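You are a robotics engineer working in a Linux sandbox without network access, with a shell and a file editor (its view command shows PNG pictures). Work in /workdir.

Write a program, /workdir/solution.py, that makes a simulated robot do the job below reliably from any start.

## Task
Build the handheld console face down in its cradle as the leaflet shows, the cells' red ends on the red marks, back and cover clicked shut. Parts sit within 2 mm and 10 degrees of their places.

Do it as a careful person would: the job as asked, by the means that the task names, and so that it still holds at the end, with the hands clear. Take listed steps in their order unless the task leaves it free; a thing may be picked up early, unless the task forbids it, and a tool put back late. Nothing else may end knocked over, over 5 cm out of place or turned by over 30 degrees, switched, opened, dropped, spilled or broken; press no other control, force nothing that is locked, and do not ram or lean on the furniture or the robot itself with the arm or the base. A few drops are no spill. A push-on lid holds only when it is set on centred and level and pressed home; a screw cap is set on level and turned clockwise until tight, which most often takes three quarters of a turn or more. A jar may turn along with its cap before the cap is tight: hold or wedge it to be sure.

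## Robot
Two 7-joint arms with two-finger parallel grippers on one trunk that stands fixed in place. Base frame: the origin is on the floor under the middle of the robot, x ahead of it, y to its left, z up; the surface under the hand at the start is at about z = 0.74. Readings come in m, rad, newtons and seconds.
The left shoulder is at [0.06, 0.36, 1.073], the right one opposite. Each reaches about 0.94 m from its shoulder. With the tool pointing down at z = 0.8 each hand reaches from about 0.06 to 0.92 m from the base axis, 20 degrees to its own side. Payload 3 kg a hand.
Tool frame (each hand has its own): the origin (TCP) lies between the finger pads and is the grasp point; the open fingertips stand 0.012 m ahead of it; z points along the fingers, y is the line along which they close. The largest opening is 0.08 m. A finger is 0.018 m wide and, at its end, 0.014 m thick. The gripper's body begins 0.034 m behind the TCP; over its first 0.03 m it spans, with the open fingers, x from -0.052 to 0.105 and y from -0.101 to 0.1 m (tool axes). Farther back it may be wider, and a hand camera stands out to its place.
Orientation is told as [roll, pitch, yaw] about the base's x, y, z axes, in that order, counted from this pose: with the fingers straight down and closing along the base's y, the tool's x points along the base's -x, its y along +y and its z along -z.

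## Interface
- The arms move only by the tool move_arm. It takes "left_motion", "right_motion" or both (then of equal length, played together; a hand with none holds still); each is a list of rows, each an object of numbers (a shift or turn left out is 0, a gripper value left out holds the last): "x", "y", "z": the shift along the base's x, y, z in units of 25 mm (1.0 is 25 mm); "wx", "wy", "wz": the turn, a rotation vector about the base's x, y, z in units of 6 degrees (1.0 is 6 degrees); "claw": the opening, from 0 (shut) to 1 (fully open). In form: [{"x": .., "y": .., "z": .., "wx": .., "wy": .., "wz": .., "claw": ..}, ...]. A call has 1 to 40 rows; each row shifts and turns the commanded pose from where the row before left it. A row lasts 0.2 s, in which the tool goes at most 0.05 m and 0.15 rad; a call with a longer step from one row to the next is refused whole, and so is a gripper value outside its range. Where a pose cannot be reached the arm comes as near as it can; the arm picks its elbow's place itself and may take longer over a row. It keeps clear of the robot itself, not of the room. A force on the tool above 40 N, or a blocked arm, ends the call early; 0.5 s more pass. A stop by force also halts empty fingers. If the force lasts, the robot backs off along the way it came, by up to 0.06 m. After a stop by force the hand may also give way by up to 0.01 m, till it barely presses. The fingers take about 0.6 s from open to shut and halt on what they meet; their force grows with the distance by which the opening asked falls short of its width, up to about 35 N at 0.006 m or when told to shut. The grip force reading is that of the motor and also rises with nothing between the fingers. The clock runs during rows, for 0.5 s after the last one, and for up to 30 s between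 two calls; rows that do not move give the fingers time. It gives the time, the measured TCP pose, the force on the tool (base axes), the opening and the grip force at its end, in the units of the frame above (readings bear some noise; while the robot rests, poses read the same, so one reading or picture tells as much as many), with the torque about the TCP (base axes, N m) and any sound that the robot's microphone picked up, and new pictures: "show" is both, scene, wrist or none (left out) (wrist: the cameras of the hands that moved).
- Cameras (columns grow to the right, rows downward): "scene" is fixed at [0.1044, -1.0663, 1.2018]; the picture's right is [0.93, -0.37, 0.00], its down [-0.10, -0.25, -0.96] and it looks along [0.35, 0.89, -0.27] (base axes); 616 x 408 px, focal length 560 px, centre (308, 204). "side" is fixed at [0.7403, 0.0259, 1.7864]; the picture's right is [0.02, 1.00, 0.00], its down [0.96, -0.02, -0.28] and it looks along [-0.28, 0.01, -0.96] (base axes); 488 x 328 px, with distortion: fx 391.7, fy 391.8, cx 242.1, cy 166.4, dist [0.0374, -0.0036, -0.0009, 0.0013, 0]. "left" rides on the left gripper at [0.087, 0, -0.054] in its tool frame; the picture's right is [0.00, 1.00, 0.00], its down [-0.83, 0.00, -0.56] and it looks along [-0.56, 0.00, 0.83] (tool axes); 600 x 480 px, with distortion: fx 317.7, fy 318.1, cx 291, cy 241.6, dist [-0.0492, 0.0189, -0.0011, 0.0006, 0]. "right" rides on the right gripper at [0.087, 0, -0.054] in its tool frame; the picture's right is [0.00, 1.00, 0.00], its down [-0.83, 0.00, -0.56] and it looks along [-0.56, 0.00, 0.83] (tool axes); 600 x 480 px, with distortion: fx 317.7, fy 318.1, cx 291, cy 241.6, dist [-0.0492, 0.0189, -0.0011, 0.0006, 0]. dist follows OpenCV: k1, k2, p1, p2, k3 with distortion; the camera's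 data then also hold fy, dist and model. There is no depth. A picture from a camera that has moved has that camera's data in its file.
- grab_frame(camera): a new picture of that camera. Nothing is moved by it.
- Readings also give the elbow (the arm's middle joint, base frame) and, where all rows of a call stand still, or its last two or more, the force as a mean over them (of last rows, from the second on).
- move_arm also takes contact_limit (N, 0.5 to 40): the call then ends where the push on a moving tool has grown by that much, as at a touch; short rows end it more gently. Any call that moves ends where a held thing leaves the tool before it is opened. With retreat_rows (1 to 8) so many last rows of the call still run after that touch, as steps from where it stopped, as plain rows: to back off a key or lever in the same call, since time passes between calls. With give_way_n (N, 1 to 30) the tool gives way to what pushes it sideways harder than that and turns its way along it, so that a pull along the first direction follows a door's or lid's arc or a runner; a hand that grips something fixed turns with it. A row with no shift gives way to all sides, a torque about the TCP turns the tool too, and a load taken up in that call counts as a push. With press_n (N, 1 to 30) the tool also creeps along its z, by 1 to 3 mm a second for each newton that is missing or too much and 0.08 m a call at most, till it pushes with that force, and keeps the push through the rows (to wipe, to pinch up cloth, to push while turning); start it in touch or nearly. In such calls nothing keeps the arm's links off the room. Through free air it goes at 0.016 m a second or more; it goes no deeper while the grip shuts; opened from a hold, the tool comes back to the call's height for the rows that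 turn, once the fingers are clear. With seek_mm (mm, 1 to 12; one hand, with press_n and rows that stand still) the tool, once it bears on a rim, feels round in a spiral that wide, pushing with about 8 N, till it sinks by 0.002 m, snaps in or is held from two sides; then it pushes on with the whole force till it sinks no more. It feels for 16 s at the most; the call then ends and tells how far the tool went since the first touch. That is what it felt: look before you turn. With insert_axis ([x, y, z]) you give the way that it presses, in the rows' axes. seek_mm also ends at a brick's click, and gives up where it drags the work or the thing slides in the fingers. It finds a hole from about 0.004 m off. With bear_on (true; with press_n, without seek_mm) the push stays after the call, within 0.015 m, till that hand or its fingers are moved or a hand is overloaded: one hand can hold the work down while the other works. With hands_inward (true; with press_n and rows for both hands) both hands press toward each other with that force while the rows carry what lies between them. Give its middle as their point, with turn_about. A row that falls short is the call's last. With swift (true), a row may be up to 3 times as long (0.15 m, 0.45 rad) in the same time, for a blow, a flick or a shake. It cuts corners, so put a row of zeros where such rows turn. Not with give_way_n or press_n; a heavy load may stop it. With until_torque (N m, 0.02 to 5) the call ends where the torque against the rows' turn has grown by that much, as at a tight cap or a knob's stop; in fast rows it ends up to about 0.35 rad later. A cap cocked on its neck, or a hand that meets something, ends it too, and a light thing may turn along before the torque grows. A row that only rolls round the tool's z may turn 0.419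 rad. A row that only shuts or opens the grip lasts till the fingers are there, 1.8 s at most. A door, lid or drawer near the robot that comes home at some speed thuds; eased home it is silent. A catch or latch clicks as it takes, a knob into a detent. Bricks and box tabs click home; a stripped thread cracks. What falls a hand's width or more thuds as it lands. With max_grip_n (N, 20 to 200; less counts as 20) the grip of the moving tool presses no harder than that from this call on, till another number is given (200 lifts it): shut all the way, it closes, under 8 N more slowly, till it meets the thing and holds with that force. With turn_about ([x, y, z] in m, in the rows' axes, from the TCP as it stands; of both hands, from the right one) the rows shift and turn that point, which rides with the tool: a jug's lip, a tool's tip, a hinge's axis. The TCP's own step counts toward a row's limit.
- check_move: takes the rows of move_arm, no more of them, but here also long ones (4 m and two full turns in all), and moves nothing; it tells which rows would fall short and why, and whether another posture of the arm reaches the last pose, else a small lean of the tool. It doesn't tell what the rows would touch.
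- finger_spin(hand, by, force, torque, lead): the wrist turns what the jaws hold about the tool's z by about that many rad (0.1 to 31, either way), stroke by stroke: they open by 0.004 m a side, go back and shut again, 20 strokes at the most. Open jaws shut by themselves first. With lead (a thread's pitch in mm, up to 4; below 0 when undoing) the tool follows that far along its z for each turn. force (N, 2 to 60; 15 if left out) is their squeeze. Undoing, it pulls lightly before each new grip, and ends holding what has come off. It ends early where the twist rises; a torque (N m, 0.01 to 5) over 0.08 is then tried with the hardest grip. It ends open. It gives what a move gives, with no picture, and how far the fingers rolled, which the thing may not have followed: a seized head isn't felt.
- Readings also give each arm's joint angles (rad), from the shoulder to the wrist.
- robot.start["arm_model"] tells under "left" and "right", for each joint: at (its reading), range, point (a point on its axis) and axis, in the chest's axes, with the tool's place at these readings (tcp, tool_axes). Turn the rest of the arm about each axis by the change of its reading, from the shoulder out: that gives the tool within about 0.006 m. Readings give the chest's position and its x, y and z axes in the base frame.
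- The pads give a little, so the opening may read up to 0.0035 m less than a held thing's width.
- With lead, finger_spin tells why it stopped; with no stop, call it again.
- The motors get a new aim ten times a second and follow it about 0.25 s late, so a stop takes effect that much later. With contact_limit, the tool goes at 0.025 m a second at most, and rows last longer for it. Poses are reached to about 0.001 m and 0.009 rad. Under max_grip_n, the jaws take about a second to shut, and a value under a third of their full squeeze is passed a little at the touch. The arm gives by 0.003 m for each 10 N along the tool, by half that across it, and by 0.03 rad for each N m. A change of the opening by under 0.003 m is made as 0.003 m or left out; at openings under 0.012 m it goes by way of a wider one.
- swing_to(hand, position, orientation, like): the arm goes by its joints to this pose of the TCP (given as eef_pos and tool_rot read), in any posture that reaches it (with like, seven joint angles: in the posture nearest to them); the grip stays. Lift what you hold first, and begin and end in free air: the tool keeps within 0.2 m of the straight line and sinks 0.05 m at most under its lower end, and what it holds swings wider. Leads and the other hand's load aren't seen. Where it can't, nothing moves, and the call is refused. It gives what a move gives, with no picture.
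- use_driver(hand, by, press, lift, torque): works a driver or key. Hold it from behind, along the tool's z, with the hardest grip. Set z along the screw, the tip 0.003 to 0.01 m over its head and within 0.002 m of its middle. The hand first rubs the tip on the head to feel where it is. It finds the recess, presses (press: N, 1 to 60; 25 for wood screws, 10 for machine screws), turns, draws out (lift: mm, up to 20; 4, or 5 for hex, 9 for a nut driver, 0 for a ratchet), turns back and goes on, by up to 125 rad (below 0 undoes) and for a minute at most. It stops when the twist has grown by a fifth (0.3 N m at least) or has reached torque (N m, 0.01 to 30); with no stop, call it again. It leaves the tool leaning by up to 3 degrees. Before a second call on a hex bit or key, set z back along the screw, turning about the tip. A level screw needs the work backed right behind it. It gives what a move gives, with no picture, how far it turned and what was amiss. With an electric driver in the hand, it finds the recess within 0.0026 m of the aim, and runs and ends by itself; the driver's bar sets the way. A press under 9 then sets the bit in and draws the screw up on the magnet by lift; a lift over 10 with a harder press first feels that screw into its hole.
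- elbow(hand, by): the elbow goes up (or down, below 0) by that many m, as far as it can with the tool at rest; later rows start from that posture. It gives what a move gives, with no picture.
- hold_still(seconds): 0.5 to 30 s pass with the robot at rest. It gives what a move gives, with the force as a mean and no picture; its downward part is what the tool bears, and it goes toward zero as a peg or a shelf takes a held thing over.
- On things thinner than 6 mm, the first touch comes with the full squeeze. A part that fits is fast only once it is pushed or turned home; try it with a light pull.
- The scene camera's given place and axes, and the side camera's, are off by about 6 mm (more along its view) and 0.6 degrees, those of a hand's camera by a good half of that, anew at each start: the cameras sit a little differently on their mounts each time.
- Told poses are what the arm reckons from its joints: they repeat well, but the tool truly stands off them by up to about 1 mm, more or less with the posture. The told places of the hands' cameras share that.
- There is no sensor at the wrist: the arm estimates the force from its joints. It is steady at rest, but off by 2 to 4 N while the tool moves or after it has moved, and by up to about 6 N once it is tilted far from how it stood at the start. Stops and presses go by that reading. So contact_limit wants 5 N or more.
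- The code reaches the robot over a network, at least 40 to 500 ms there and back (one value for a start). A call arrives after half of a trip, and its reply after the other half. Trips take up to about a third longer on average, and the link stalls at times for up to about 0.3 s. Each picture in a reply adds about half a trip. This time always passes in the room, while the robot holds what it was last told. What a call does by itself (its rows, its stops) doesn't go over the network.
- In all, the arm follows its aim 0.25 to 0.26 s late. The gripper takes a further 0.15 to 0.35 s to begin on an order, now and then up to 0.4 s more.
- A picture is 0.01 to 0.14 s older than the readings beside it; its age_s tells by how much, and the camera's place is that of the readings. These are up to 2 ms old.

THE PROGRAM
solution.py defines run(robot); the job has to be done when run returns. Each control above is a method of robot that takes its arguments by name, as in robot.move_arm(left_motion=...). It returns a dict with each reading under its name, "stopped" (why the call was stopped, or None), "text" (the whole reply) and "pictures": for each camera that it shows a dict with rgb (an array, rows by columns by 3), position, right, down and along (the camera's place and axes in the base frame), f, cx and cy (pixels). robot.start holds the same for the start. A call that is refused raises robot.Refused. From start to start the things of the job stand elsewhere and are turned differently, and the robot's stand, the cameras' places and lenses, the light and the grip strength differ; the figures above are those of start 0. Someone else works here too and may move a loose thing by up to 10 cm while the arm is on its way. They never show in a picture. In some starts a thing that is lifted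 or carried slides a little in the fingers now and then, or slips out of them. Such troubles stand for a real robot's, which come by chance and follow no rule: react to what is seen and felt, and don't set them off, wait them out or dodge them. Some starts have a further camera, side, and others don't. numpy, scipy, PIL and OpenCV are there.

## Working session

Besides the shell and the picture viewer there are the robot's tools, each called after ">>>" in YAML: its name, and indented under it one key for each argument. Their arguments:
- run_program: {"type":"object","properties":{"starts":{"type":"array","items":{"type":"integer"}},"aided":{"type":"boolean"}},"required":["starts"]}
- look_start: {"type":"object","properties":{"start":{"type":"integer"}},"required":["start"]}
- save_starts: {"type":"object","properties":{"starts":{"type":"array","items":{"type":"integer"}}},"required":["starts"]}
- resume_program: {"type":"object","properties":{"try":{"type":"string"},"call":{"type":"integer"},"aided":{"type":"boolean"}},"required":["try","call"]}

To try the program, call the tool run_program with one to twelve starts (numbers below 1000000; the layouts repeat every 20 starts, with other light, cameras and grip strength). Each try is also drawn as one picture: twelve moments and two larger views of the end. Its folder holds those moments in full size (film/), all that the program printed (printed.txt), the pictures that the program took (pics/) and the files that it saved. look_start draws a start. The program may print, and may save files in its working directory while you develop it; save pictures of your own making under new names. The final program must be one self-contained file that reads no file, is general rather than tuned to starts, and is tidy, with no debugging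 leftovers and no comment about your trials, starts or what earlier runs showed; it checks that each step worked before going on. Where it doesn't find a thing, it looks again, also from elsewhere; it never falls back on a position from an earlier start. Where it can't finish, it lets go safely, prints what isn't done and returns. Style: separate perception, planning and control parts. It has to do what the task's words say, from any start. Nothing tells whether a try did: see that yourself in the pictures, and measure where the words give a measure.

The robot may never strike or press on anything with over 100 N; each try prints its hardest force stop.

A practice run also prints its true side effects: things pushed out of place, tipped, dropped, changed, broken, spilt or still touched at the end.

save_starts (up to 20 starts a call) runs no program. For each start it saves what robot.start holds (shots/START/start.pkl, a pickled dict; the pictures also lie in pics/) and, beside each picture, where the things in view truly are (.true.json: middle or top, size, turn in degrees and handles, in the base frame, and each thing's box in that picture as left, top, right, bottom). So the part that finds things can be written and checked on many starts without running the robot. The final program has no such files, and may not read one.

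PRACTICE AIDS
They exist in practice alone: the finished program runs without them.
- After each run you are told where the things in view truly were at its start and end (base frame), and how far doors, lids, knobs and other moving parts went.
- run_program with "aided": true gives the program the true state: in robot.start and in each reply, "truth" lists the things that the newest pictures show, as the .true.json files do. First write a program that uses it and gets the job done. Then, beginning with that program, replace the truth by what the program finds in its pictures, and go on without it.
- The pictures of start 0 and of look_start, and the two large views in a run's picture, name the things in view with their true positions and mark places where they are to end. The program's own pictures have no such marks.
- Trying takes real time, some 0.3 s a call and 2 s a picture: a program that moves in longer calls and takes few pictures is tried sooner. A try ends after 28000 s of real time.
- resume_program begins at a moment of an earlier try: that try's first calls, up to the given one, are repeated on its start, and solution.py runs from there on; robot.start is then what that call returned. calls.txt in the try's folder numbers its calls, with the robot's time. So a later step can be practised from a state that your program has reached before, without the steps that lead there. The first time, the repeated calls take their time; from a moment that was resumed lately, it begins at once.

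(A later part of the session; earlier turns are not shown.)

```bash
cd /workdir; cat src/e_find.py
```

```text
from d_vision import *

# ======================================================================
# Perception: finding the shell and the loose parts.
# ======================================================================


def yellowness(view):
    return (view.smooth[..., 0] - view.smooth[..., 2]) / (view.smooth.sum(2) + 20)


def spot_shell(view, height, yaws=range(-30, 31, 2)):
    """The likeness and rough pose of what looks most like the front shell: a lone yellow frame round a window."""
    cell, low = 2.0, np.array([250.0, -400, height + 6])
    places = low + cell * np.stack(np.mgrid[0:350, 0:400, 0:1], -1)[:, :, 0]
    plan = np.float32(sample(yellowness(view), view.project(places)) > 0.13)
    offsets = cell * np.stack(np.mgrid[-55:56, -55:56, 0:1], -1)[:, :, 0]
    found = []
    for yaw in yaws:
        x, y, _ = np.moveaxis(carry(turn(EZ, -yaw), offsets), -1, 0)
        outside, window = np.maximum(abs(x) - 40, abs(y) - 80), (abs(x - 8) < 20) & (abs(y) < 29)
        zones = (((outside < 0) & ~window, 1), (window, -0.5), ((outside > 0) & (outside < 20), -1))
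        scores = cv2.filter2D(plan, -1, np.float32(sum(sign * zone / zone.sum() for zone, sign in zones)))
        best = np.unravel_index(scores.argmax(), scores.shape)
        found.append((scores[best], level(*places[best][:2], height, yaw)))
    return max(found, key=lambda f: f[0])


def mat_colour(view, shell):
    """The colour of the board's mat round the shell, as this camera sees it."""
    pixels = view.project(carry(shell, [(x, y, BOARD) for x in (-80, -65, 65, 80) for y in range(-100, 101, 5)]))
    return np.median(sample(view.smooth, pixels[view.shows(pixels)][None])[0], 0)


def line_up(view, shell, rough):
    """Moves the view's camera so that its picture of the shell falls on the shell's supposed pose."""
    seen = shell
    if rough:
        plain = copy(view)
        plain.smooth = np.repeat(50 + 200 * yellowness(view)[..., None], 3, 2)
        seen = spot_shell(view, shell[2, 3], [yaw_of(shell)])[1]
        seen = fit([plain], SHELL_OUTLINE, seen, stiffness((5, 5, 5, 0.2, 0.2, 2)), (12, 10, 8, 6, 4))[0]
    starts = [scan([view], FRONT_SHELL, shifted(seen, depth * unit(view.eye - seen[:3, 3])), view.pose[:3, :2].T, 3, 0.6)
              for depth in (-4, 0, 4)]
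    fits = [fit([view], FRONT_SHELL, pose, stiffness((2, 2, 2, 0.3, 0.3, 1)), (3, 3, 2, 2)) for pose, _ in starts]
    view.pose = shell @ inverse(max(fits, key=lambda f: f[1])[0]) @ view.pose


def shell_and_mount(views, shell, mount):
    """The shell's pose and the camera's mount from pictures all round the shell, and the worst picture's support."""
    for attempt in range(4):
        for view in views:
            line_up(view, shell, rough=attempt == 0)
        shell, mount = calibrate(views, FRONT_SHELL, shell, mount, (2, 4, 3, 2, 2, 2))
        worst = min(supports([view], FRONT_SHELL, [shell])[0] for view in views)
        if attempt and worst > 0.4:
            break
    return shell, mount, worst


def brush_of(view, shell, width):
    """A round brush that is so many mm wide at the height of the shell."""
    pixels = max(3, int(width * view.focal[0] / (view.eye[2] - shell[2, 3]) / 2) * 2 + 1)
    return cv2.getStructuringElement(cv2.MORPH_ELLIPSE, (pixels, pixels))


def thick(view, shell, mask, narrowest):
    """The mask without long stretches that are narrower than so many mm."""
    mask = cv2.morphologyEx(np.uint8(mask), cv2.MORPH_CLOSE, cv2.getStructuringElement(cv2.MORPH_CROSS, (3, 3)))
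    brush = brush_of(view, shell, narrowest)
    return mask & cv2.dilate(cv2.morphologyEx(mask, cv2.MORPH_OPEN, brush), brush)


def outlines_in(mask):
    return [outline[:, 0] for outline in cv2.findContours(mask, cv2.RETR_EXTERNAL, cv2.CHAIN_APPROX_SIMPLE)[0]]


Spot = namedtuple('Spot', 'doubt middle outline cut')


class Bench:
    """What is known of the bench: where the cradle stands, how the front shell lies in the play that this leaves it,
    the parts seated in the shell, and boxes round the loose things."""

    def __init__(self, cradle):
        self.cradle, self.shell, self.seated, self.boxes = cradle, cradle, [], []

    def placed(self, solids):
        return [solid.moved(self.cradle) for solid in solids]

    def solids_of(self, parts):
        return [solid for part in parts for solid in part.shape.placed(self.shell @ part.seat)]

    def console(self):
        return FRONT_SHELL.placed(self.shell) + self.solids_of(self.seated)

    def fixed(self):
        return self.placed(FIXTURES) + self.console()

    def blockers(self, place, radius):
        """The fixed things that may hide some of a part with this radius at this place."""
        return [solid for solid in self.placed([PROJECT_BOARD] + CRADLE) + self.console() if solid.distance(place) < radius + 25]

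    def uppermost(self):
        """The shape of the shell that shows from above, its pose on the front shell, and the parts that lie on it."""
        for count, part in enumerate(self.seated, 1):
            if part.name == 'back shell':
                return part.shape, part.seat, self.seated[count:]
        return FRONT_SHELL, np.eye(4), self.seated

    def follow_shell(self, views, blockers):
        """Takes the shell's pose from these pictures; tells whether they show it in its cradle."""
        shape, seat, parts = self.uppermost()
        blockers, run = self.solids_of(parts) + blockers, np.arange(-1.5, 1.6, 0.5)
        poses = [self.cradle @ level(x, y, 0, yaw) @ seat for yaw, x, y in product(np.arange(-2.7, 2.8, 0.3), run, run)]
        pose, support = fit(views, shape, poses[supports(views, shape, poses, blockers).argmax()],
                            stiffness((1, 1, 0.7, 0.1, 0.1, 0.4)), (3, 3, 2, 2, 2, 2), blockers)
        if support > 0.22:
            self.shell = pose @ inverse(seat)
        log('   shell', tw(self.cradle, pose @ inverse(seat)), '%.2f' % support)  #dev
        return support > 0.22

    def ground(self, point):
        """The height of the table or the board under a point, or roughly that of the console."""
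        x, y, _ = carry(inverse(self.cradle), point)
        on_board = PROJECT_BOARD.distance(np.array([x, y, BOARD])) < 1
        console = max([6] + [carry(part.seat, part.middle)[2] for part in self.seated])
        return self.cradle[2, 3] + (console if self.on_console(point) else BOARD if on_board else TABLE)

    def rested(self, part, pose):
        """The pose set down on the table or the board, if it is very nearly there."""
        points = carry(pose, part.skin)
        lowest = points[points[:, 2].argmin()]
        gap = lowest[2] - self.ground(carry(pose, part.middle))
        flat = flattened(part, pose)[1] < 1
        return shifted(pose, -gap * EZ) if flat and abs(gap) < 3.5 and not self.on_console(lowest) else pose

    def on_console(self, point):
        return (abs(carry(inverse(self.cradle), point)[:2]) < (40, 80)).all()

    def off_console(self, point):
        return box(40, 80, (TABLE, 60)).moved(self.cradle).distance(point)

    def off_board(self, point):
        return PROJECT_BOARD.distance(carry(inverse(self.cradle), point))

    def hidden(self, view, screens):
        """The pixels that show the fingers, the leaflet, what is beyond the table, or one of the screens."""
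        return view.covered(view.fingers + self.placed([LEAFLET, BEYOND_TABLE]) + screens, 1.5, self.cradle[2, 3] + TABLE)

    def console_screens(self):
        large = [solid for solid in self.solids_of(self.seated) if solid.half.max() > 17]
        return [box(40, 80, (BOARD, 14)).moved(self.shell)] + self.placed(CRADLE) + large

    def backdrop(self, view, part):
        """The pixels of the shells, and those in which the cradle or the console has the part's colours."""
        def covered(solids, margin):
            grow = cv2.dilate if margin > 0 else cv2.erode
            mask = view.covered(solids, 0, self.cradle[2, 3] + TABLE)
            return grow(np.uint8(mask), brush_of(view, self.shell, 2 * abs(margin))) > 0

        shape, seat, parts = self.uppermost()
        plastic = FRONT_SHELL.placed(self.shell) + shape.placed(self.shell @ seat)
        dark = [solid.moved(self.shell @ seat) for solid in shape.solids if solid.role != 'body']
        like = [other for other in parts if other.colours.keys() & part.colours]
        if 'yellow' in part.colours:
            shells, alike = np.False_, covered(plastic, 2.5) & ~covered(self.solids_of(parts), -3)
        else:
            unlike = dark * ('grey' not in part.colours) + self.solids_of(other for other in parts if other not in like)
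            shells = covered(plastic, -2) & ~covered(unlike, 2)
            alike = covered(dark * ('grey' in part.colours) + self.solids_of(like), 1.5)
        return shells, alike | covered(self.placed(CRADLE), 2) & ~shells

    def strange_edges(self, view):
        """The pixels on clear edges that the cradle and the console do not account for."""
        shape, seat, parts = self.uppermost()
        solids = [s.moved(self.shell @ seat) for s in shape.solids] + self.solids_of(parts) + self.placed(CRADLE)
        points = np.concatenate([s.skin(1) if s.is_round else s.edges(1)[0] for s in solids] + [LETTERING.moved(self.shell).skin(1)])
        pixels = view.project(points[~np.any([s.hides(points, view.eye, -0.8) for s in shape.placed(self.shell @ seat)], 0)])
        known = np.zeros(view.labels.shape, np.uint8)
        known[tuple(np.rint(pixels[view.shows(pixels)]).astype(int).T[::-1])] = 1
        return (np.linalg.norm(view.ridges, axis=2) > 0.5) & ~np.bool_(cv2.dilate(known, brush_of(view, self.shell, 4)))

    def patches(self, view, part, near_console):
        """Outlines round the pixels that show the part if anything does, and the pixels in which it would not show.

        On the shells it is whatever is not yellow; before things of its own colour, only its edges tell of it.
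        """
        blind = self.hidden(view, [] if near_console else self.console_screens())
        blind[[0, -1]] = blind[:, [0, -1]] = True
        shells, alike = self.backdrop(view, part) if near_console else (False, blind)
        coloured = np.where(shells, ~view.coloured(['yellow', 'tan', 'orange']), view.coloured(part.colours)) & ~blind
        telling = view.coloured([name for name, least in part.colours.items() if least and name != 'black']) & coloured
        mask = thick(view, self.cradle, coloured & ~alike, 4.5) | thick(view, self.cradle, telling & ~alike, 0)
        if not near_console:
            return outlines_in(mask), blind
        edges = np.uint8(self.strange_edges(view) & alike) & cv2.erode(np.uint8(coloured), np.ones((5, 5)))
        for outline in outlines_in(edges):
            if np.ptp(outline, axis=0).max() >= len(brush_of(view, self.shell, 5)):
                cv2.polylines(mask, [outline], True, 1)
        joined = coloured & (alike | shells) & np.bool_(cv2.dilate(mask, brush_of(view, self.shell, part.shape.radius)))
        groups = cv2.connectedComponents(mask | np.uint8(joined))[1] * mask
        return [cv2.convexHull(cv2.findNonZero(np.uint8(groups == k)))[:, 0] for k in np.unique(groups)[1:]], blind | alike

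    def footprint(self, view, outline, height):
        """The level pose and the sides of the rectangle round an outline, for a thing seen at this height."""
        z = self.ground(view.on_level(outline.mean(0), self.cradle[2, 3])[0]) + height
        (x, y), sides, yaw = cv2.minAreaRect(np.float32(view.on_level(outline, z)[:, :2]))
        return level(x, y, z, yaw), np.array(sides) + 0.01

    def spots(self, view, part, near_console=False):
        """The patches of the picture that could be the part, the least doubtful first."""
        outlines, blind = self.patches(view, part, near_console)
        near_blind = cv2.dilate(np.uint8(blind), np.ones((9, 9))) > 0
        ground = COLOURS if near_console else ['mat', 'table', 'tan', 'black']
        spots = []
        for outline in outlines:
            pose, sides = self.footprint(view, outline, 0.7 * part.size[2])
            ratios, cut = np.log(np.sort(sides) / np.sort(part.size)[1:]), near_blind[outline[:, 1], outline[:, 0]]
            if ratios.sum() > -1.8:
                patch = cv2.fillPoly(np.zeros(blind.shape, np.uint8), [outline], 1)
                inside, ring = view.labels[patch > 0], view.labels[cv2.dilate(patch, np.ones((9, 9))) > patch]
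                doubt = (abs(ratios) * np.where(ratios < 0, (0.6, 1.0), (0.5, 1.5))).sum() + 0.3 * cut.any()
                doubt += sum(0.5 * max(0, 1 - share(inside, [name]) / least) for name, least in part.colours.items() if least)
                doubt += ('white' not in part.colours) * share(inside, ['white']) + 0.8 * max(0, 0.7 - share(ring, ground))
                spots.append(Spot(doubt + self.off_board(pose[:3, 3]) / 300, pose[:3, 3], outline, cut))
        return sorted(spots, key=lambda spot: spot.doubt)

    def spot_at(self, view, part, place, near_console):
        """The spot that shows the part at about this place, or None."""
        def miss(spot):
            return np.linalg.norm(view.on_level(view.project(spot.middle), place[2]) - place)

        return min((spot for spot in self.spots(view, part, near_console) if miss(spot) < 12 + part.shape.radius / 2),
                   key=miss, default=None)

    def note(self, view, screens=()):
        """Renews the boxes round the compact things that a picture from above shows; the screens get none."""
        def plainly_shown(solid):
            corners = solid.skin(1000)
            return view.shows(view.project(corners)).all() and not any(f.hides(corners, view.eye).any() for f in view.fingers)

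        self.boxes = [solid for solid in self.boxes if not plainly_shown(solid)
                      and all(solid.distance(screen.pose[:3, 3]) > 0 for screen in screens)]
        mask = ~(view.coloured(['mat', 'table']) | self.hidden(view, self.console_screens() + list(screens)))
        for outline in outlines_in(thick(view, self.cradle, mask, 7.5)):
            pose, sides = self.footprint(view, outline, 6)
            compact = cv2.contourArea(outline) > 0.45 * np.prod(cv2.minAreaRect(outline)[1])
            on_table = carry(inverse(self.cradle), pose[:3, 3])[0] > -230 and self.off_board(pose[:3, 3]) < 150
            if compact and on_table and sides.max() < 260:
                self.boxes.append(box(*sides / 2, (-6, np.clip(0.6 * sides.min(), 12, 28) - 6)).moved(pose))


Planes = namedtuple('Planes', 'normals offsets cut')


def tangent_planes(view, spot):
    """Planes through the camera that touch a spot from all sides. Where it is cut, the part may reach beyond them."""
    rays = view.rays(spot.outline) @ view.pose[:3, :3]
    angles = np.arange(24) * np.pi / 12
    across = np.c_[np.cos(angles), np.sin(angles)]
    reaches = across @ (rays[:, :2] / rays[:, 2:]).T + 0.3 / view.focal[0]
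    normals = unit(np.c_[across, -reaches.max(1)]) @ view.pose[:3, :3].T
    return normals, normals @ view.eye, spot.cut[reaches.argmax(1)]


def misses_of(planes, reaches):
    """How far a part that reaches so far along their normals falls short of the planes, and how much that counts."""
    misses = planes.offsets - reaches
    return misses, np.where(planes.cut & (misses < 0), 0.2, 1.0)


def misfit_of(part, misses, weights):
    return (weights * np.log(1 + (misses / (0.04 * part.shape.radius + 0.4)) ** 2)).mean(-1)


def poses_within(part, planes, middle):
    """Unlike poses in which the part touches the planes from inside, the best first."""
    hull, radius, normals = part.shape.hull - part.middle, part.shape.radius, planes.normals
    axes = np.concatenate([turns(24)[:, :3, :3], Rotation.random(250, random_state=0).as_matrix()])
    middles = np.tile(middle, (len(axes), 1))
    for scale in (0.4, 0.3, 0.2, 0.15, 0.1, 0.07, 0.05, 0.04, 0.04, 0.04):
        arms = hull[(normals @ axes @ hull.T).argmax(2)] @ axes.transpose(0, 2, 1)
        misses, weights = misses_of(planes, ((arms + middles[:, None]) * normals).sum(2))
        rows = np.concatenate([0 * arms + normals, np.cross(arms, normals) / radius], 2)
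        weighed = rows.transpose(0, 2, 1) * (weights / (1 + (misses / (scale * radius + 0.4)) ** 2))[:, None]
        change = np.linalg.solve(weighed @ rows + 0.1 * np.eye(6), weighed @ misses[..., None])[..., 0]
        middles, axes = middles + change[:, :3], Rotation.from_rotvec(change[:, 3:] / radius).as_matrix() @ axes
    misfits = misfit_of(part, misses, weights)
    found, left = [], np.argsort(misfits)[:np.sum(misfits < misfits.min() + 0.8)]
    while len(left) and len(found) < 16:
        found.append(frame(middles[left[0]], axes[left[0]]) @ frame(-part.middle))
        likeness = np.einsum('nij,wij->nw', axes[left], axes[left[0]] @ part.ways[:, :3, :3]).max(1)
        left = left[likeness < 1 + 2 * np.cos(np.radians(20))]
    return found


def evidence(views, shape, pose, blockers):
    """The length of the shape's edges that the pictures bear out, less a share of all of it, per mm of its radius."""
    total = 0.0
    for view in views:
        points, tangents = view.edges_of(shape, pose, blockers)
        if len(points):
            points, tangents = carry(pose, points), tangents @ pose[:3, :3].T
            lengths = np.linalg.norm(np.cross(tangents, unit(points - view.eye)), axis=1) * shape.step
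            total += lengths @ (view.support(points[None], tangents[None])[0] - 0.25)
    return total / shape.radius / len(views)


def spun(views, part, pose, reach, blockers=()):
    """The pose turned about its z to where the pictures bear it out best."""
    poses = [pose @ turn(EZ, angle) for angle in np.arange(-reach, reach + 0.1, 2.5)]
    return max(poses, key=lambda p: evidence(views, part.shape, p, blockers))


def marks_shown(views, part, pose):
    """The share of the part's coloured marks that show where this pose would have them."""
    shown = []
    for view, (colour, place) in product(views, part.marks):
        pixel = view.project(carry(pose, place))
        if view.shows(pixel):
            shown.append(view.labels[round(pixel[1]), round(pixel[0])] == COLOURS.index(colour))
    return np.mean(shown) if shown else 0.0


def colours_shown(view, part, pose):
    """The share of the part at this pose that shows in its colours. Within the console, all greys count alike."""
    pixels = view.project(carry(pose, part.middle + 0.9 * (part.shape.skin - part.middle)))
    labels = view.labels[tuple(np.rint(pixels[view.shows(pixels)]).astype(int).T[::-1])]
    return share(labels, list(part.colours) + ['black', 'white', 'mat'] * ('grey' in part.colours))


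def flattened(part, pose):
    """The pose turned so that the part lies flat on the side that is most nearly down, and by what angle."""
    axis = max(np.r_[pose[:3, :3].T, -pose[:3, :3].T], key=lambda a: a[2])
    turned = nudged(pose @ frame(part.middle), np.r_[0, 0, 0, np.cross(axis, EZ) / np.sinc(np.arccos(min(1, axis[2])) / np.pi)])
    return turned @ frame(-part.middle), np.degrees(np.arccos(min(1, axis[2])))


def twins_of(part, pose):
    """The other lies in which the part fills about the same box as at this pose."""
    lies = [pose]
    for axes in Rotation.create_group('O').as_matrix():
        twin = pose @ frame(part.middle, axes) @ frame(-part.middle)
        if np.allclose(abs(axes) @ part.size, part.size, rtol=0.15) and all(part.angle_between(twin, lie) > 45 for lie in lies):
            lies.append(twin)
    return lies[1:]


Sighting = namedtuple('Sighting', 'worth support pose')


def flat_lies(views, part, middle, blockers):
    """The poses near a place, each flat on a long side of the part, that the pictures' edges bear out best."""
    lies = []
    for axes, yaw in product(Rotation.create_group('O').as_matrix(), range(0, 90, 10)):
        lie = level(*middle, yaw) @ frame(axes=axes) @ frame(-part.middle)
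        if abs(axes[2]) @ part.size < 1.3 * np.median(part.size) and all(part.angle_between(lie, other) > 8 for other in lies):
            lies.append(lie)
    scans = [scan(views, part.shape, lie, np.eye(3), 6, 1.5, blockers) for lie in lies]
    return [pose for pose, _ in sorted(scans, key=lambda s: -s[1])[:10]]


def locate(views, spots, part, middle, blockers, expected, thorough):
    """The sightings of the part that fit its spots and edges in the views, the best first.

    Some views may lack a spot. A thorough search does not count on the spots if they lead to no good sighting.
    """
    planes = Planes(*map(np.concatenate, zip(*(tangent_planes(view, spot) for view, spot in zip(views, spots) if spot))))
    random = np.random.default_rng(0)

    def tried(pose, lean):
        pose, support = fit(views, part.shape, pose, stiffness((2, 2, 2, lean, lean, 6)), (5, 4, 3, 2, 2, 2), blockers)
        pose = part.upright(pose)
        misfit = misfit_of(part, *misses_of(planes, (carry(pose, part.shape.hull) @ planes.normals.T).max(0)))
        likely = 0.5 * (lean < 1) + part.steadiness * (tilt_of(pose) < 45) + 2 * marks_shown(views, part, pose)
        return Sighting(evidence(views, part.shape, pose, blockers) - misfit + likely, support, pose)

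    def tries(pose):
        flat, angle = flattened(part, part.upright(pose))
        return [tried(pose, 6)] + ([tried(flat, 0.001)] if angle < 15 else [])

    def ranked(sightings):
        return sorted(sightings, key=lambda sighting: -sighting.worth)

    guesses = poses_within(part, planes, middle)
    guesses += [level(*carry(pose, part.middle)[:2], middle[2] - 0.7 * part.size[2], yaw_of(pose)) for pose in guesses[:2]]
    if not all(spots):
        sight = unit(views[0].eye - middle)
        guesses = [scan(views, part.shape, pose, [sight], 12, 0.7, blockers)[0] for pose in guesses] + guesses
    if expected is not None:
        flat = flattened(part, expected)[0]
        guesses.append(shifted(flat, carry(guesses[0], part.middle) - carry(flat, part.middle)))
    found = ranked(sum(map(tries, guesses), []))
    if thorough and found[0].support < 0.42:
        found = ranked(sum(map(tries, flat_lies(views, part, middle, blockers)), found))
    for count in range(40):
        if count >= 6 and found[0].support > 0.48:
            break
        jolt = random.normal(0, np.r_[1.2, 1.2, 1.2, 3.5 / np.sqrt(part.size @ part.size - part.size ** 2)])
        chosen = found[random.integers(min(len(found), 1 + count % 4 * 2))].pose
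        found = ranked(found + tries(chosen @ nudged(frame(part.middle), jolt) @ frame(-part.middle)))
    base = frame(part.shape.solids[0].pose[:3, 3])
    overturned = spun(views, part, found[0].pose @ base @ turn(EX, 180) @ inverse(base), 45, blockers)
    found = ranked(sum(map(tries, twins_of(part, found[0].pose) + [overturned]), found))
    return ranked(found + tries(spun(views, part, found[0].pose, 45, blockers)))


def pose_near(views, part, seat, blockers):
    """The pose at or a little over its seat at which the pictures bear the part out best, and its support."""
    belief = stiffness((1.5, 1.5, 3, 8, 8, 3))
    fits = [fit(views, part.shape, shifted(seat, height * EZ), belief, (4, 4, 3, 2, 2, 2), blockers) for height in (0, 2, 4, 6.5)]
    return max(fits, key=lambda f: evidence(views, part.shape, f[0], blockers))


def pose_beside(views, part, pose, blockers):
    """The pose within a small level shift of this one that the pictures bear out best, and its support."""
    pose = scan(views, part.shape, pose, [EX, EY], 3, 0.5, blockers)[0]
    return fit(views, part.shape, pose, stiffness((1.5, 1.5, 0.03, 0.03, 0.03, 1)), (4, 3, 2, 2, 2, 2), blockers)


def in_hand(view, part, hold, held, directions, reach, spread):
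    """The held part's pose in the hand and its support, sought along these axes of the tool round the supposed pose."""
    shape, axes = part.shape, view.hand[:3, :3]
    if hold.soft:
        shape = shape.squeezed(held[1, :3], view.opening / hold.width)
    pose = scan([view], shape, view.hand @ held, np.array(directions) @ axes.T, reach, 0.4)[0]
    pose, support = fit([view], shape, pose, stiffness(spread, axes), (3, 3, 2, 2, 2, 2))
    return inverse(view.hand) @ pose, support


def as_gripped(view, part, hold, held):
    """Closing fingers draw a part in a little, but don't move it across their pads."""
    return in_hand(view, part, hold, held, [EZ], 4, (0.1, 0.3, 1, 0.7, 0.7, 0.7))


def as_carried(view, part, hold, held):
    """One picture shows well how a part has moved across the line of sight."""
    across = unit(np.cross(EY, carry(held, part.middle) - LENS[:3, 3]))
    return in_hand(view, part, hold, held, [across], 8, (0.5, 0.5, 0.5, 2, 2, 2))


def shift_of(part, a, b):
    """How far the part's outline moves, on average, from one pose to another."""
    return np.linalg.norm(carry(a, part.shape.hull) - carry(b, part.shape.hull), axis=1).mean()
```

```bash
cd /workdir; cat src/h_scout.py src/i_job.py
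```

```text
from g_control import *

# ======================================================================
# Control: looking round the bench.
# ======================================================================


def apart(a, b):
    return np.linalg.norm((a - b)[:2])


class Scout:
    """Takes the cameras where they are needed, and keeps the bench's picture up to date."""

    def __init__(self, crew):
        self.crew, self.bench = crew, crew.bench
        self.overview, self.emptied = [], []

    def get_bearings(self):
        """Finds the front shell in its cradle, gauges both cameras on it, and looks over the bench."""
        height = self.bench.cradle[2, 3]
        for side, x, y in (('right', 620, 0), ('left', 620, 120), ('right', 620, -160), ('left', 520, 0)):
            self.crew.use(side)
            likeness, shell = spot_shell(self.crew.view_from(looking(np.array([x, y, height]), 400, 0, 12)), height)
            if likeness > 0.5:
                self.bench.cradle = self.bench.shell = shell
                self.bench.cradle = self.bench.shell = self.gauge('right')
                error = (self.gauge('left') - self.bench.cradle)[:3, 3]
                log('left off by', error)  #dev
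                self.crew.arm.correct(-error)
                self.survey()
                return True
        raise Setback('the front shell was not found')

    def gauge(self, side):
        """Measures how an arm's camera is mounted, and gives the shell's pose as that arm reckons it."""
        arm = self.crew.use(side)
        for distance in (175, 195, 160):
            poses = viewpoints(side, self.crew.site(), arm.aim, carry(self.bench.cradle, 5 * EZ), distance, 6, 0.4)
            views = [self.crew.view_from(pose) for pose in poses]
            shell, arm.mount, support = shell_and_mount(views, self.bench.cradle, LENS)
            if support > 0.3:
                arm.mat_colour = mat_colour(views[0], shell)
                error = self.feel_board(self.clear_place([side])) - BOARD - shell[2, 3]
                log(side, 'shell', shell[:3, 3], round(yaw_of(shell), 2), 'support %.2f' % support, 'touch-vision %.2f' % error, tw(LENS, arm.mount))  #dev
                shell, arm.mount = calibrate(views, FRONT_SHELL, shifted(shell, error * EZ), shifted(arm.mount, -error * EZ),
                                             (3, 3, 2, 2), 0.01)
                log('   then', shell[:3, 3], tw(LENS, arm.mount))  #dev
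                return shell
        raise Setback('the front shell could not be measured')

    def feel_board(self, place):
        """The height of the board at a place, felt with shut fingertips."""
        arm = self.crew.arm
        hand = hand_pose(place + TIP * EZ)
        hand = hand @ turn(EZ, swing(arm.side, hand) / 2)
        self.crew.go(shifted(hand, 55 * EZ))
        arm.grip(0)
        arm.move(shifted(hand, 4 * EZ), step=8, rest=3)
        free = arm.force[2]
        arm.move(shifted(hand, -1 * EZ), step=0.35, gain=0)
        pressed = any(arm.bear_down(2) > free + 4 for _ in range(3))
        height = arm.pose[2, 3] - TIP
        log('   touch', round(height, 2), round(free, 1), arm.force)  #dev
        arm.move(shifted(hand, 55 * EZ), step=15)
        if not pressed:
            raise Setback('the board was not felt')
        return height

    def look_down(self, place, distance, screens=()):
        """A picture of a place from above, or None if no arm can take one."""
        for pose in self.crew.viewpoints(place, distance, 1):
            view = self.crew.view_from(pose)
            self.bench.note(view, screens)
            return view
        return None

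    def clear_place(self, sides):
        """A place on the board with nothing round it."""
        side = self.crew.arm.side
        for room in (40, 40, 35, 30, 25, 25):
            place = free_places(self.bench, sides, self.bench.cradle[:3, 3])[0]
            if self.look_down(place, 190) and all(solid.distance(place + 3 * EZ) > room for solid in self.bench.boxes):
                self.crew.use(side)
                return place
        raise Setback('the board has no free place')

    def survey(self):
        """Looks over the whole bench from above."""
        self.overview, self.emptied = [], []
        for side in self.crew.sides():
            arm = self.crew.use(side)
            for x, y in ((-130, 100), (60, 100), (60, 300), (-130, 300)):
                target = carry(self.bench.cradle, (x, y * np.sign(SHOULDER[side][1]), BOARD))
                for pose in viewpoints(side, self.crew.site(), arm.aim, target, 290, 1):
                    self.overview.append(self.crew.view_from(pose))
                    self.bench.note(self.overview[-1])
        keep('survey', views=self.overview)  #dev

    def leads(self, part):
        """The places where the last survey showed something like the part, the likeliest first."""
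        places = []
        for spot in sorted(sum((self.bench.spots(view, part) for view in self.overview), []), key=lambda s: s.doubt):
            if spot.doubt < 1.5 and all(apart(spot.middle, place) > 20 for place in places + self.emptied):
                places.append(spot.middle)
        return places[:4]

    def find(self, part, place, expected, strayed, wary):
        """The part's pose. It is sought at its likely place first, then ever more closely all over the bench.

        A part that may have strayed is sought in the console too, where less of it shows. A wary search takes more pictures.
        """
        for count, least in ((3 + 2 * wary, 0.45), (5, 0.43), (6, 0.35)):
            mistaken = []
            places = [place] * (place is not None) + [carry(self.bench.shell, 12 * EZ)] * strayed + self.leads(part)
            for number, there in enumerate(places):
                sighting = self.examine(part, there, None if number else expected, count, mistaken, strayed)
                if sighting and sighting.support + 0.1 * sighting.worth + 0.11 * self.bench.on_console(sighting.pose[:3, 3]) > least:
                    return self.bench.rested(part, sighting.pose)
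            self.survey()
            strayed = True
        raise DeadEnd(f'the {part.name} was not found')

    def home_in(self, part, place, near_console, mistaken):
        """A picture from over what looks most like the part near a place, and its spot in it; or None."""
        for _ in range(3):
            top = self.look_down(place, 160 + part.shape.radius)
            spots = [spot for spot in (self.bench.spots(top, part, near_console) if top else [])
                     if spot.doubt < 1.3 + 0.5 * near_console and all(apart(spot.middle, other) > 12 for other in mistaken)]
            spots = [spot for spot in spots if apart(spot.middle, place) < 140]
            if not spots:
                log('  nothing at', place - self.bench.cradle[:3, 3]); keep('nothing', part=part.name, near=near_console, place=place, views=[top] if top else [])  #dev
                return None
            spot = min(spots, key=lambda s: s.doubt + apart(s.middle, place) / 200)
            step, place = apart(spot.middle, place), spot.middle
            if step < 25:
                break
        return top, spot

    def examine(self, part, place, expected, count, mistaken, strayed):
        """The best sighting, from so many sides, of what looks most like the part near a place; or None."""
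        radius = part.shape.radius
        near_console = strayed and self.bench.off_console(place) < radius + 15
        found = self.home_in(part, place, near_console, mistaken)
        if not found:
            return None
        top, spot = found
        place, arm = spot.middle, self.crew.arm
        mistaken.append(place)
        poses = self.crew.viewpoints(place, 110 + radius, count + near_console)
        views, spots = ([top], [spot]) if self.crew.arm is arm else ([], [])
        for pose in poses[len(views):]:
            views.append(self.crew.view_from(pose))
            spots.append(self.bench.spot_at(views[-1], part, place, near_console))
        if not any(spots):
            log('  lost from sight at', place - self.bench.cradle[:3, 3]); keep('lost', part=part.name, views=views, place=place, near=near_console)  #dev
            return None
        sighting = locate(views, spots, part, place, self.bench.blockers(place, radius), expected, near_console)[0]
        self.bench.note(top, part.shape.placed(sighting.pose))
        log('  seen', self.crew.arm.side, carry(inverse(self.bench.shell), sighting.pose[:3, 3]).round(1), 'tilt %.0f doubt %.2f sup %.2f worth %.2f n%d' % (tilt_of(sighting.pose), spot.doubt, sighting.support, sighting.worth, len(views)), off_truth(part, sighting.pose)); keep('seen', part=part.name, views=views, pose=sighting.pose, near=near_console, place=place, expected=expected)  #dev
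        return sighting

    def close_pair(self, hand, solids=()):
        """Two pictures taken with the hand turned as at this pose, the second from just over it."""
        site, side = self.crew.site(solids), self.crew.arm.side

        def lifted(pose):
            return shifted(pose, max(0, 4 - site.headroom(pose)) * EZ)

        near = lifted(hand)
        options = [lifted(near @ frame(step)) for step in ((-55, 0, -15), (-30, 0, -40), (0, 0, -60), (20, 0, -30))]
        far = next((pose for pose in options if in_reach(side, pose) and gap_between(pose, near)[0] < 90), near)
        return [self.crew.view_from(far, solids), self.crew.view_from(near, solids)]

    def look_at_seat(self, part, least):
        """The pose of the part if it shows in or just over its seat with at least so much support, or else None."""
        seat = self.bench.shell @ part.seat
        poses = self.crew.viewpoints(carry(seat, part.size[2] * EZ), 115 + part.shape.radius, 3)
        views = [self.crew.view_from(pose, part.shape.placed(shifted(seat, 15 * EZ))) for pose in poses]
        self.bench.follow_shell(views, part.shape.placed(seat))
        seat = self.bench.shell @ part.seat
        pose, support = pose_near(views, part, seat, self.bench.blockers(seat[:3, 3], part.shape.radius))
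        keep('check', part=part.name, views=views, pose=pose, shell=self.bench.shell); error = inverse(seat) @ pose  #dev
        log('  CHECK', (carry(error, part.middle) - part.middle).round(2), tw(np.eye(4), error)[3:].round(1), '%.2f' % support, 'col %.2f' % colours_shown(views[0], part, pose), off_truth(part, seat))  #dev
        return pose if support > least and colours_shown(views[0], part, pose) > 0.55 else None
from h_scout import *

# ======================================================================
# Control: the job.
# ======================================================================

TABLE_HEIGHT = 740.0
GRIP_FORCE, TOUCH_FORCE, HARDEST_PRESS = 20, 7, 29


class Fitter:
    """Gets one part into its seat. `place` and `expected` tell where and how it should be lying."""

    def __init__(self, scout, part):
        self.scout, self.crew, self.bench, self.part = scout, scout.crew, scout.bench, part
        self.place = self.expected = None
        self.moves = self.presses = 0
        self.clicked, self.failed, self.tilts, self.dragged_to = False, [], [], []

    def step(self):
        """Looks where the part is and does the next thing that it needs; tells whether it needs no more."""
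        pose = self.look()
        self.expect(pose)
        lodges = self.part.lodges
        if self.is_seated(pose):
            return True
        if self.is_over_seat(pose, 5, 10, 50) and self.moves and (self.presses < 2 or self.clicked):
            self.press(pose, home=lodges and self.is_over_seat(pose, 2, 1.2 * lodges + 1.6, 9))
            return False
        transfer = self.plan(pose)
        if transfer:
            self.carry_out(pose, transfer)
        else:
            self.drag(pose)
        return False

    def expect(self, pose):
        self.place, self.expected = carry(pose, self.part.middle), pose

    def look(self):
        """The part's pose. If it was put into its seat, or fell near that, it is sought there first."""
        put_in = self.expected is not None and self.is_over_seat(self.expected, 3, 10, 15)
        fell_near = self.expected is None and self.moves and apart(self.place, carry(self.bench.shell, self.part.seat[:3, 3])) < 25
        pose = self.scout.look_at_seat(self.part, 0.3 if put_in else 0.43) if put_in or fell_near else None
        if pose is None:
            pose = self.scout.find(self.part, self.place, self.expected, self.moves > 0, bool(self.failed))
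        return pose

    def is_over_seat(self, pose, across, height, angle):
        """Whether the part at this pose is within so much of its seat."""
        seat = self.bench.shell @ self.part.seat
        x, y, z = carry(pose, self.part.middle) - carry(seat, self.part.middle)
        return np.hypot(x, y) < across and -3 < z < height and self.part.angle_between(seat, pose) < angle

    def is_seated(self, pose):
        """A click tells better than a picture that a part is right down; so does a press on one that seemed proud."""
        if self.part.lodges:
            return self.clicked and self.is_over_seat(pose, 2, 1.4 if self.presses < 2 else 3, 9)
        return self.is_over_seat(pose, 1.8, 1.4 if self.presses else 0.9, 8)

    def plan(self, pose):
        """The best transfer that the arm can follow, or None."""
        bench, part = self.bench, self.part
        leeway, lean = 1.5 + 2 * max(0, self.moves - 1), 30 if self.moves and part.shape.radius > 30 else 5

        def places():
            return free_places(bench, SHOULDER, self.place, part.shape.radius)

        rounds = [(bench.boxes, 2.5 + min(2, len(self.failed)), False), (bench.boxes, 1.0, False),
                  (bench.boxes, 0.8, True), ([], 1.0, False), ([], 0.3, True)]
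        for boxes, margin, rescue in rounds[2 * (len(self.failed) % 3 == 2):]:
            planner = Planner(bench, part, pose, self.crew.arm.side, boxes, margin, self.failed, self.tilts)
            transfers = planner.rescues(places()[0]) if rescue else planner.transfers(places, leeway, lean)
            for transfer in (t for t in islice(transfers, 20) if not is_obstructed(bench, part, t)):
                arm = self.crew.use(transfer.side)
                take, put = pose @ transfer.grasp, bench.shell @ transfer.goal @ transfer.grasp
                over = [shifted(hand, 40 * EZ) for hand in (take, put)]
                if arm.can_follow([over[0], take, *over, shifted(put, transfer.drop * EZ)]):
                    log('  plan', 'SEAT' if transfer.seats else 'rescue' if rescue else 'restage', arm.side, 'w', round(transfer.hold.width, 1), 'open', round(transfer.opening, 1), 'lean %.0f>%.0f' % (tilt_of(take @ DOWN), tilt_of(put @ DOWN)), 'yaw %.0f>%.0f' % (yaw_of(take @ DOWN), yaw_of(put @ DOWN)), 'drop %.1f' % transfer.drop, 'tcp', transfer.grasp[:3, 3].round(1), 'noboxes' * (boxes is not self.bench.boxes), 'tight' * (margin < 2))  #dev
                    return transfer
                log('  cannot follow', arm.side)  #dev
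        return None

    def carry_out(self, pose, transfer):
        part, lying = self.part, self.part.shape.placed(pose)
        if transfer.seats:
            views = self.scout.close_pair(shifted(self.bench.shell @ transfer.goal @ transfer.grasp, transfer.drop * EZ), lying)
            keep('shell', part=part.name, views=views)  #dev
            if not self.bench.follow_shell(views, lying) and not self.bench.on_console(self.place):
                raise Setback('the console is not seen in its cradle')
        else:
            self.scout.look_down(carry(self.bench.shell @ transfer.goal, part.middle), 160 + part.shape.radius, lying)
            if is_obstructed(self.bench, part, transfer):
                raise Setback('the place is taken')
        self.crew.use(transfer.side)
        self.failed.append(pose @ transfer.grasp)
        pose, held = self.take(pose, transfer)
        self.failed = []
        try:
            held, first_seen = self.lift(transfer.hold, held)
            self.put(transfer, held, first_seen)
        except Setback:
            self.put_back(pose, transfer.hold, held)
            raise

    def take(self, pose, transfer):
        """Closes the fingers on the part; gives the pose in which it lay and its pose in the hand."""
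        arm, part, hold = self.crew.arm, self.part, transfer.hold
        views = self.scout.close_pair(pose @ transfer.grasp, part.shape.placed(pose))
        before = pose  #dev
        pose, support = pose_beside(views, part, pose, self.bench.blockers(self.place, part.shape.radius))
        log('   refined', tw(before, pose), '%.2f' % support); keep('pair', part=part.name, views=views, pose=pose, before=before)  #dev
        if support < 0.22:
            self.expected = None
            raise Setback('the part is not where it was')
        hand = pose @ transfer.grasp
        self.descend(hand, transfer.opening)
        held = shifted(inverse(transfer.grasp), carry(inverse(arm.pose), hand[:3, 3]) * (1, 0, 1))
        arm.grip(hold.closing, max_grip_n=GRIP_FORCE)
        log('   gripped %.1f of %.1f' % (arm.opening, hold.width), arm.reply[arm.side + '_gripper_force'])  #dev
        if not -4.5 < arm.opening - hold.width < 1.5:
            arm.let_go(max(transfer.opening, arm.opening + 4))
            raise Setback('the fingers did not close on the part')
        self.scout.emptied.append(self.place)
        self.moves, self.presses, self.clicked = self.moves + 1, 0, False
        return pose, held

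    def descend(self, hand, opening):
        """Lowers the fingers round the part. If their tips are to graze the bench, the last stretch is crept."""
        arm = self.crew.arm
        grazes = self.part.soft and carry(hand, TIP * EZ)[2] < self.bench.ground(self.place) + 0.5
        landing = shifted(hand, 2 * grazes * EZ)
        arm.move(shifted(hand, (arm.aim[2, 3] - hand[2, 3]) * EZ), opening=opening, rest=4)
        if not arm.move(landing, step=2, contact_limit=TOUCH_FORCE):
            raise Setback('the fingers met something on their way down')
        arm.settle(landing, np.zeros(3), (0.9, 0.35))
        if grazes:
            arm.move(hand, step=0.35, contact_limit=TOUCH_FORCE)

    def route_with(self, held, end):
        return self.crew.route(self.crew.arm.aim, end, self.crew.arm.opening, carry(held, self.part.skin[::3]))

    def carry_along(self, hold, route, step):
        if not self.crew.arm.move(*route, step=step, look=True) or self.crew.arm.has_lost(hold.width):
            raise Setback('the part did not get where it should')

    def lift(self, hold, held):
        """Lifts the part; gives its pose in the hand, and how that looks to the check for sliding."""
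        arm = self.crew.arm
        self.carry_along(hold, [shifted(arm.aim, 18 * EZ)], 6)
        view = arm.view()
        seen, support = as_gripped(view, self.part, hold, held)
        log('   lifted', tw(held, seen), '%.2f' % support, '%.1f' % arm.opening); keep('lifted', part=self.part.name, views=[view], pose=view.hand @ seen, held=held)  #dev
        return seen, as_carried(view, self.part, hold, seen)[0]

    def check_hold(self, hold, held, first_seen):
        view = self.crew.arm.view()
        seen, support = as_carried(view, self.part, hold, held)
        log('   hover', tw(first_seen, seen), '%.2f' % support, '%.1f' % self.crew.arm.opening); keep('hover', part=self.part.name, views=[view], pose=view.hand @ seen, held=held)  #dev
        if shift_of(self.part, first_seen, seen) > 0.87 or shift_of(self.part, held, seen) > 1.4:
            raise Setback('the part has slid in the fingers')

    def put(self, transfer, held, first_seen):
        """Brings the held part to its goal and lets go of it."""
        arm, part, hold, goal = self.crew.arm, self.part, transfer.hold, self.bench.shell @ transfer.goal
        site, hand, lodges = Site(self.bench.fixed(), goal[:3, 3]), goal @ inverse(held), transfer.seats * part.lodges
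        drop = max(lodges, 1.5 * bool(lodges) - release_room(site, hand, hold))
        entry = max(drop, 0.3 - site.fine.room(carry(goal, part.skin)))
        self.carry_along(hold, self.route_with(held, shifted(hand, (entry + 5) * EZ)), 25)
        if transfer.seats:
            self.check_hold(hold, held, first_seen)
            arm.settle(shifted(hand, entry * EZ), held[:3, 3], (0.25, 0.4))
            self.check_hold(hold, held, first_seen)
        if entry > drop + 0.5 or not transfer.seats:
            arm.move(shifted(hand, drop * EZ), step=1.5, contact_limit=TOUCH_FORCE)
        log('   down', tw(hand, arm.pose), arm.force, 'entry %.1f drop %.1f' % (entry, drop))  #dev
        if transfer.seats and arm.pose[2, 3] > hand[2, 3] + drop + 2:
            raise Setback('the part did not go in')
        self.expect(goal)
        self.tilts.append(tilt_of(self.part.upright(goal)))
        arm.let_go(released(hold))

    def put_back(self, pose, hold, held):
        """Sets the part down where it lay, or on the board if that was in the console; or notes where it fell."""
        arm, part = self.crew.arm, self.part
        if not arm.has_lost(hold.width):
            if self.bench.on_console(pose[:3, 3]):
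                pose = set_on(part, pose, free_places(self.bench, [arm.side], self.place, part.shape.radius)[0])
            hand = pose @ inverse(held)
            if not arm.move(*self.route_with(held, shifted(hand, 14 * EZ)), step=25) and not arm.has_lost(hold.width):
                arm.move(*self.route_with(held, shifted(hand, 14 * EZ)), step=25)
        if arm.has_lost(hold.width):
            x, y, _ = place = carry(arm.pose @ held, part.middle)
            self.place, self.expected = np.array([x, y, self.bench.ground(place) + part.middle[2]]), None
        else:
            arm.move(shifted(arm.aim, (hand[2, 3] - arm.aim[2, 3]) * EZ), step=1.5, contact_limit=TOUCH_FORCE)
            self.expect(arm.pose @ held)
            arm.let_go(released(hold))

    def touch(self, pose, hand, depth):
        """Lowers shut fingertips on the part, at most so far under the hand's pose; gives the force read in free air."""
        arm, top = self.crew.arm, carry(pose, self.part.shape.hull)[:, 2].max()
        self.crew.go(shifted(hand, (top + 16 + TIP - hand[2, 3]) * EZ), self.part.shape.placed(pose))
        arm.grip(0)
        arm.rise(-10, step=3)
        free = arm.force[2]
        arm.move(shifted(hand, -depth * EZ), step=1.5, contact_limit=TOUCH_FORCE)
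        log('   touched', tw(hand, arm.pose)[:3], arm.force)  #dev
        return free

    def draw_along(self, shift):
        """Moves the touched part by the friction of the fingertips."""
        arm = self.crew.arm
        if arm.reply['stopped']:
            arm.bear_down(1.3)
        log('   drawing', shift, arm.force)  #dev
        arm.move(shifted(arm.aim, shift), step=2, contact_limit=2 * TOUCH_FORCE)
        log('   drawn', arm.force)  #dev

    def drag(self, pose):
        """Draws a part that the fingers cannot get round towards more room."""
        shifts = [shift for shift in open_ways(self.bench, self.part, pose)
                  if all(apart(self.place + shift, place) > 6 for place in self.dragged_to)]
        self.failed = []
        for side, hand, shift in islice(draggings(self.bench, self.part, pose, shifts), 10):
            if self.crew.use(side).can_follow([shifted(hand, 40 * EZ), hand, shifted(hand, shift)]):
                log('  plan DRAG', side, shift, 'lean %.0f' % tilt_of(hand @ DOWN))  #dev
                self.dragged_to.append(self.place + shift)
                self.touch(pose, hand, 2)
                self.draw_along(shift)
                self.crew.arm.rise(30)
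                self.expect(shifted(pose, shift))
                self.moves, self.presses = self.moves + 1, 0
                return
        raise Setback('the fingers cannot get at the part')

    def press(self, pose, home):
        """Touches the part down, drawing it over its seat if it stays up. To get it home, pushes till it clicks."""
        part, seat = self.part, self.bench.shell @ self.part.seat
        side, hand, room = pressing(self.bench, part, self.crew.sides())
        arm = self.crew.use(side)
        self.presses += 1
        clicks, push = arm.clicks, 0.0
        free = self.touch(pose, hand, min(room, 1.5))
        if home or arm.clicks > clicks:
            for _ in range(9):
                push = arm.bear_down(min(2.5, 0.3 * (HARDEST_PRESS - push))) - free
                log('   pressed %.1f' % push, tw(hand, arm.pose)[:3], arm.force)  #dev
                if push > (12 if self.clicked or arm.clicks > clicks else HARDEST_PRESS - 3):
                    break
        elif arm.pose[2, 3] > hand[2, 3] + 1.2:
            self.draw_along((carry(seat, part.crown * EZ) - carry(pose, part.crown * EZ)) * (1, 1, 0))
        self.clicked |= arm.clicks > clicks
        arm.rise(30)
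        self.expect(seat)


def run(robot):
    crew, parts = Crew(robot, TABLE_HEIGHT), kit()
    scout, seated = Scout(crew), crew.bench.seated
    try:
        DEV['bench'] = crew.bench  #dev
        crew.persist(scout.get_bearings, 3, 'find the bench')
        for part in parts:
            log(part.name.upper()); save_state(scout, len(seated))  #dev
            crew.persist(Fitter(scout, part).step, 24, f'seat the {part.name}')
            seated.append(part)
        print('The console is built.')
    except DeadEnd as dead_end:
        print(f'Stopped: {dead_end}. Not fitted: {", ".join(part.name for part in parts[len(seated):])}.')
    crew.stand_clear()
```

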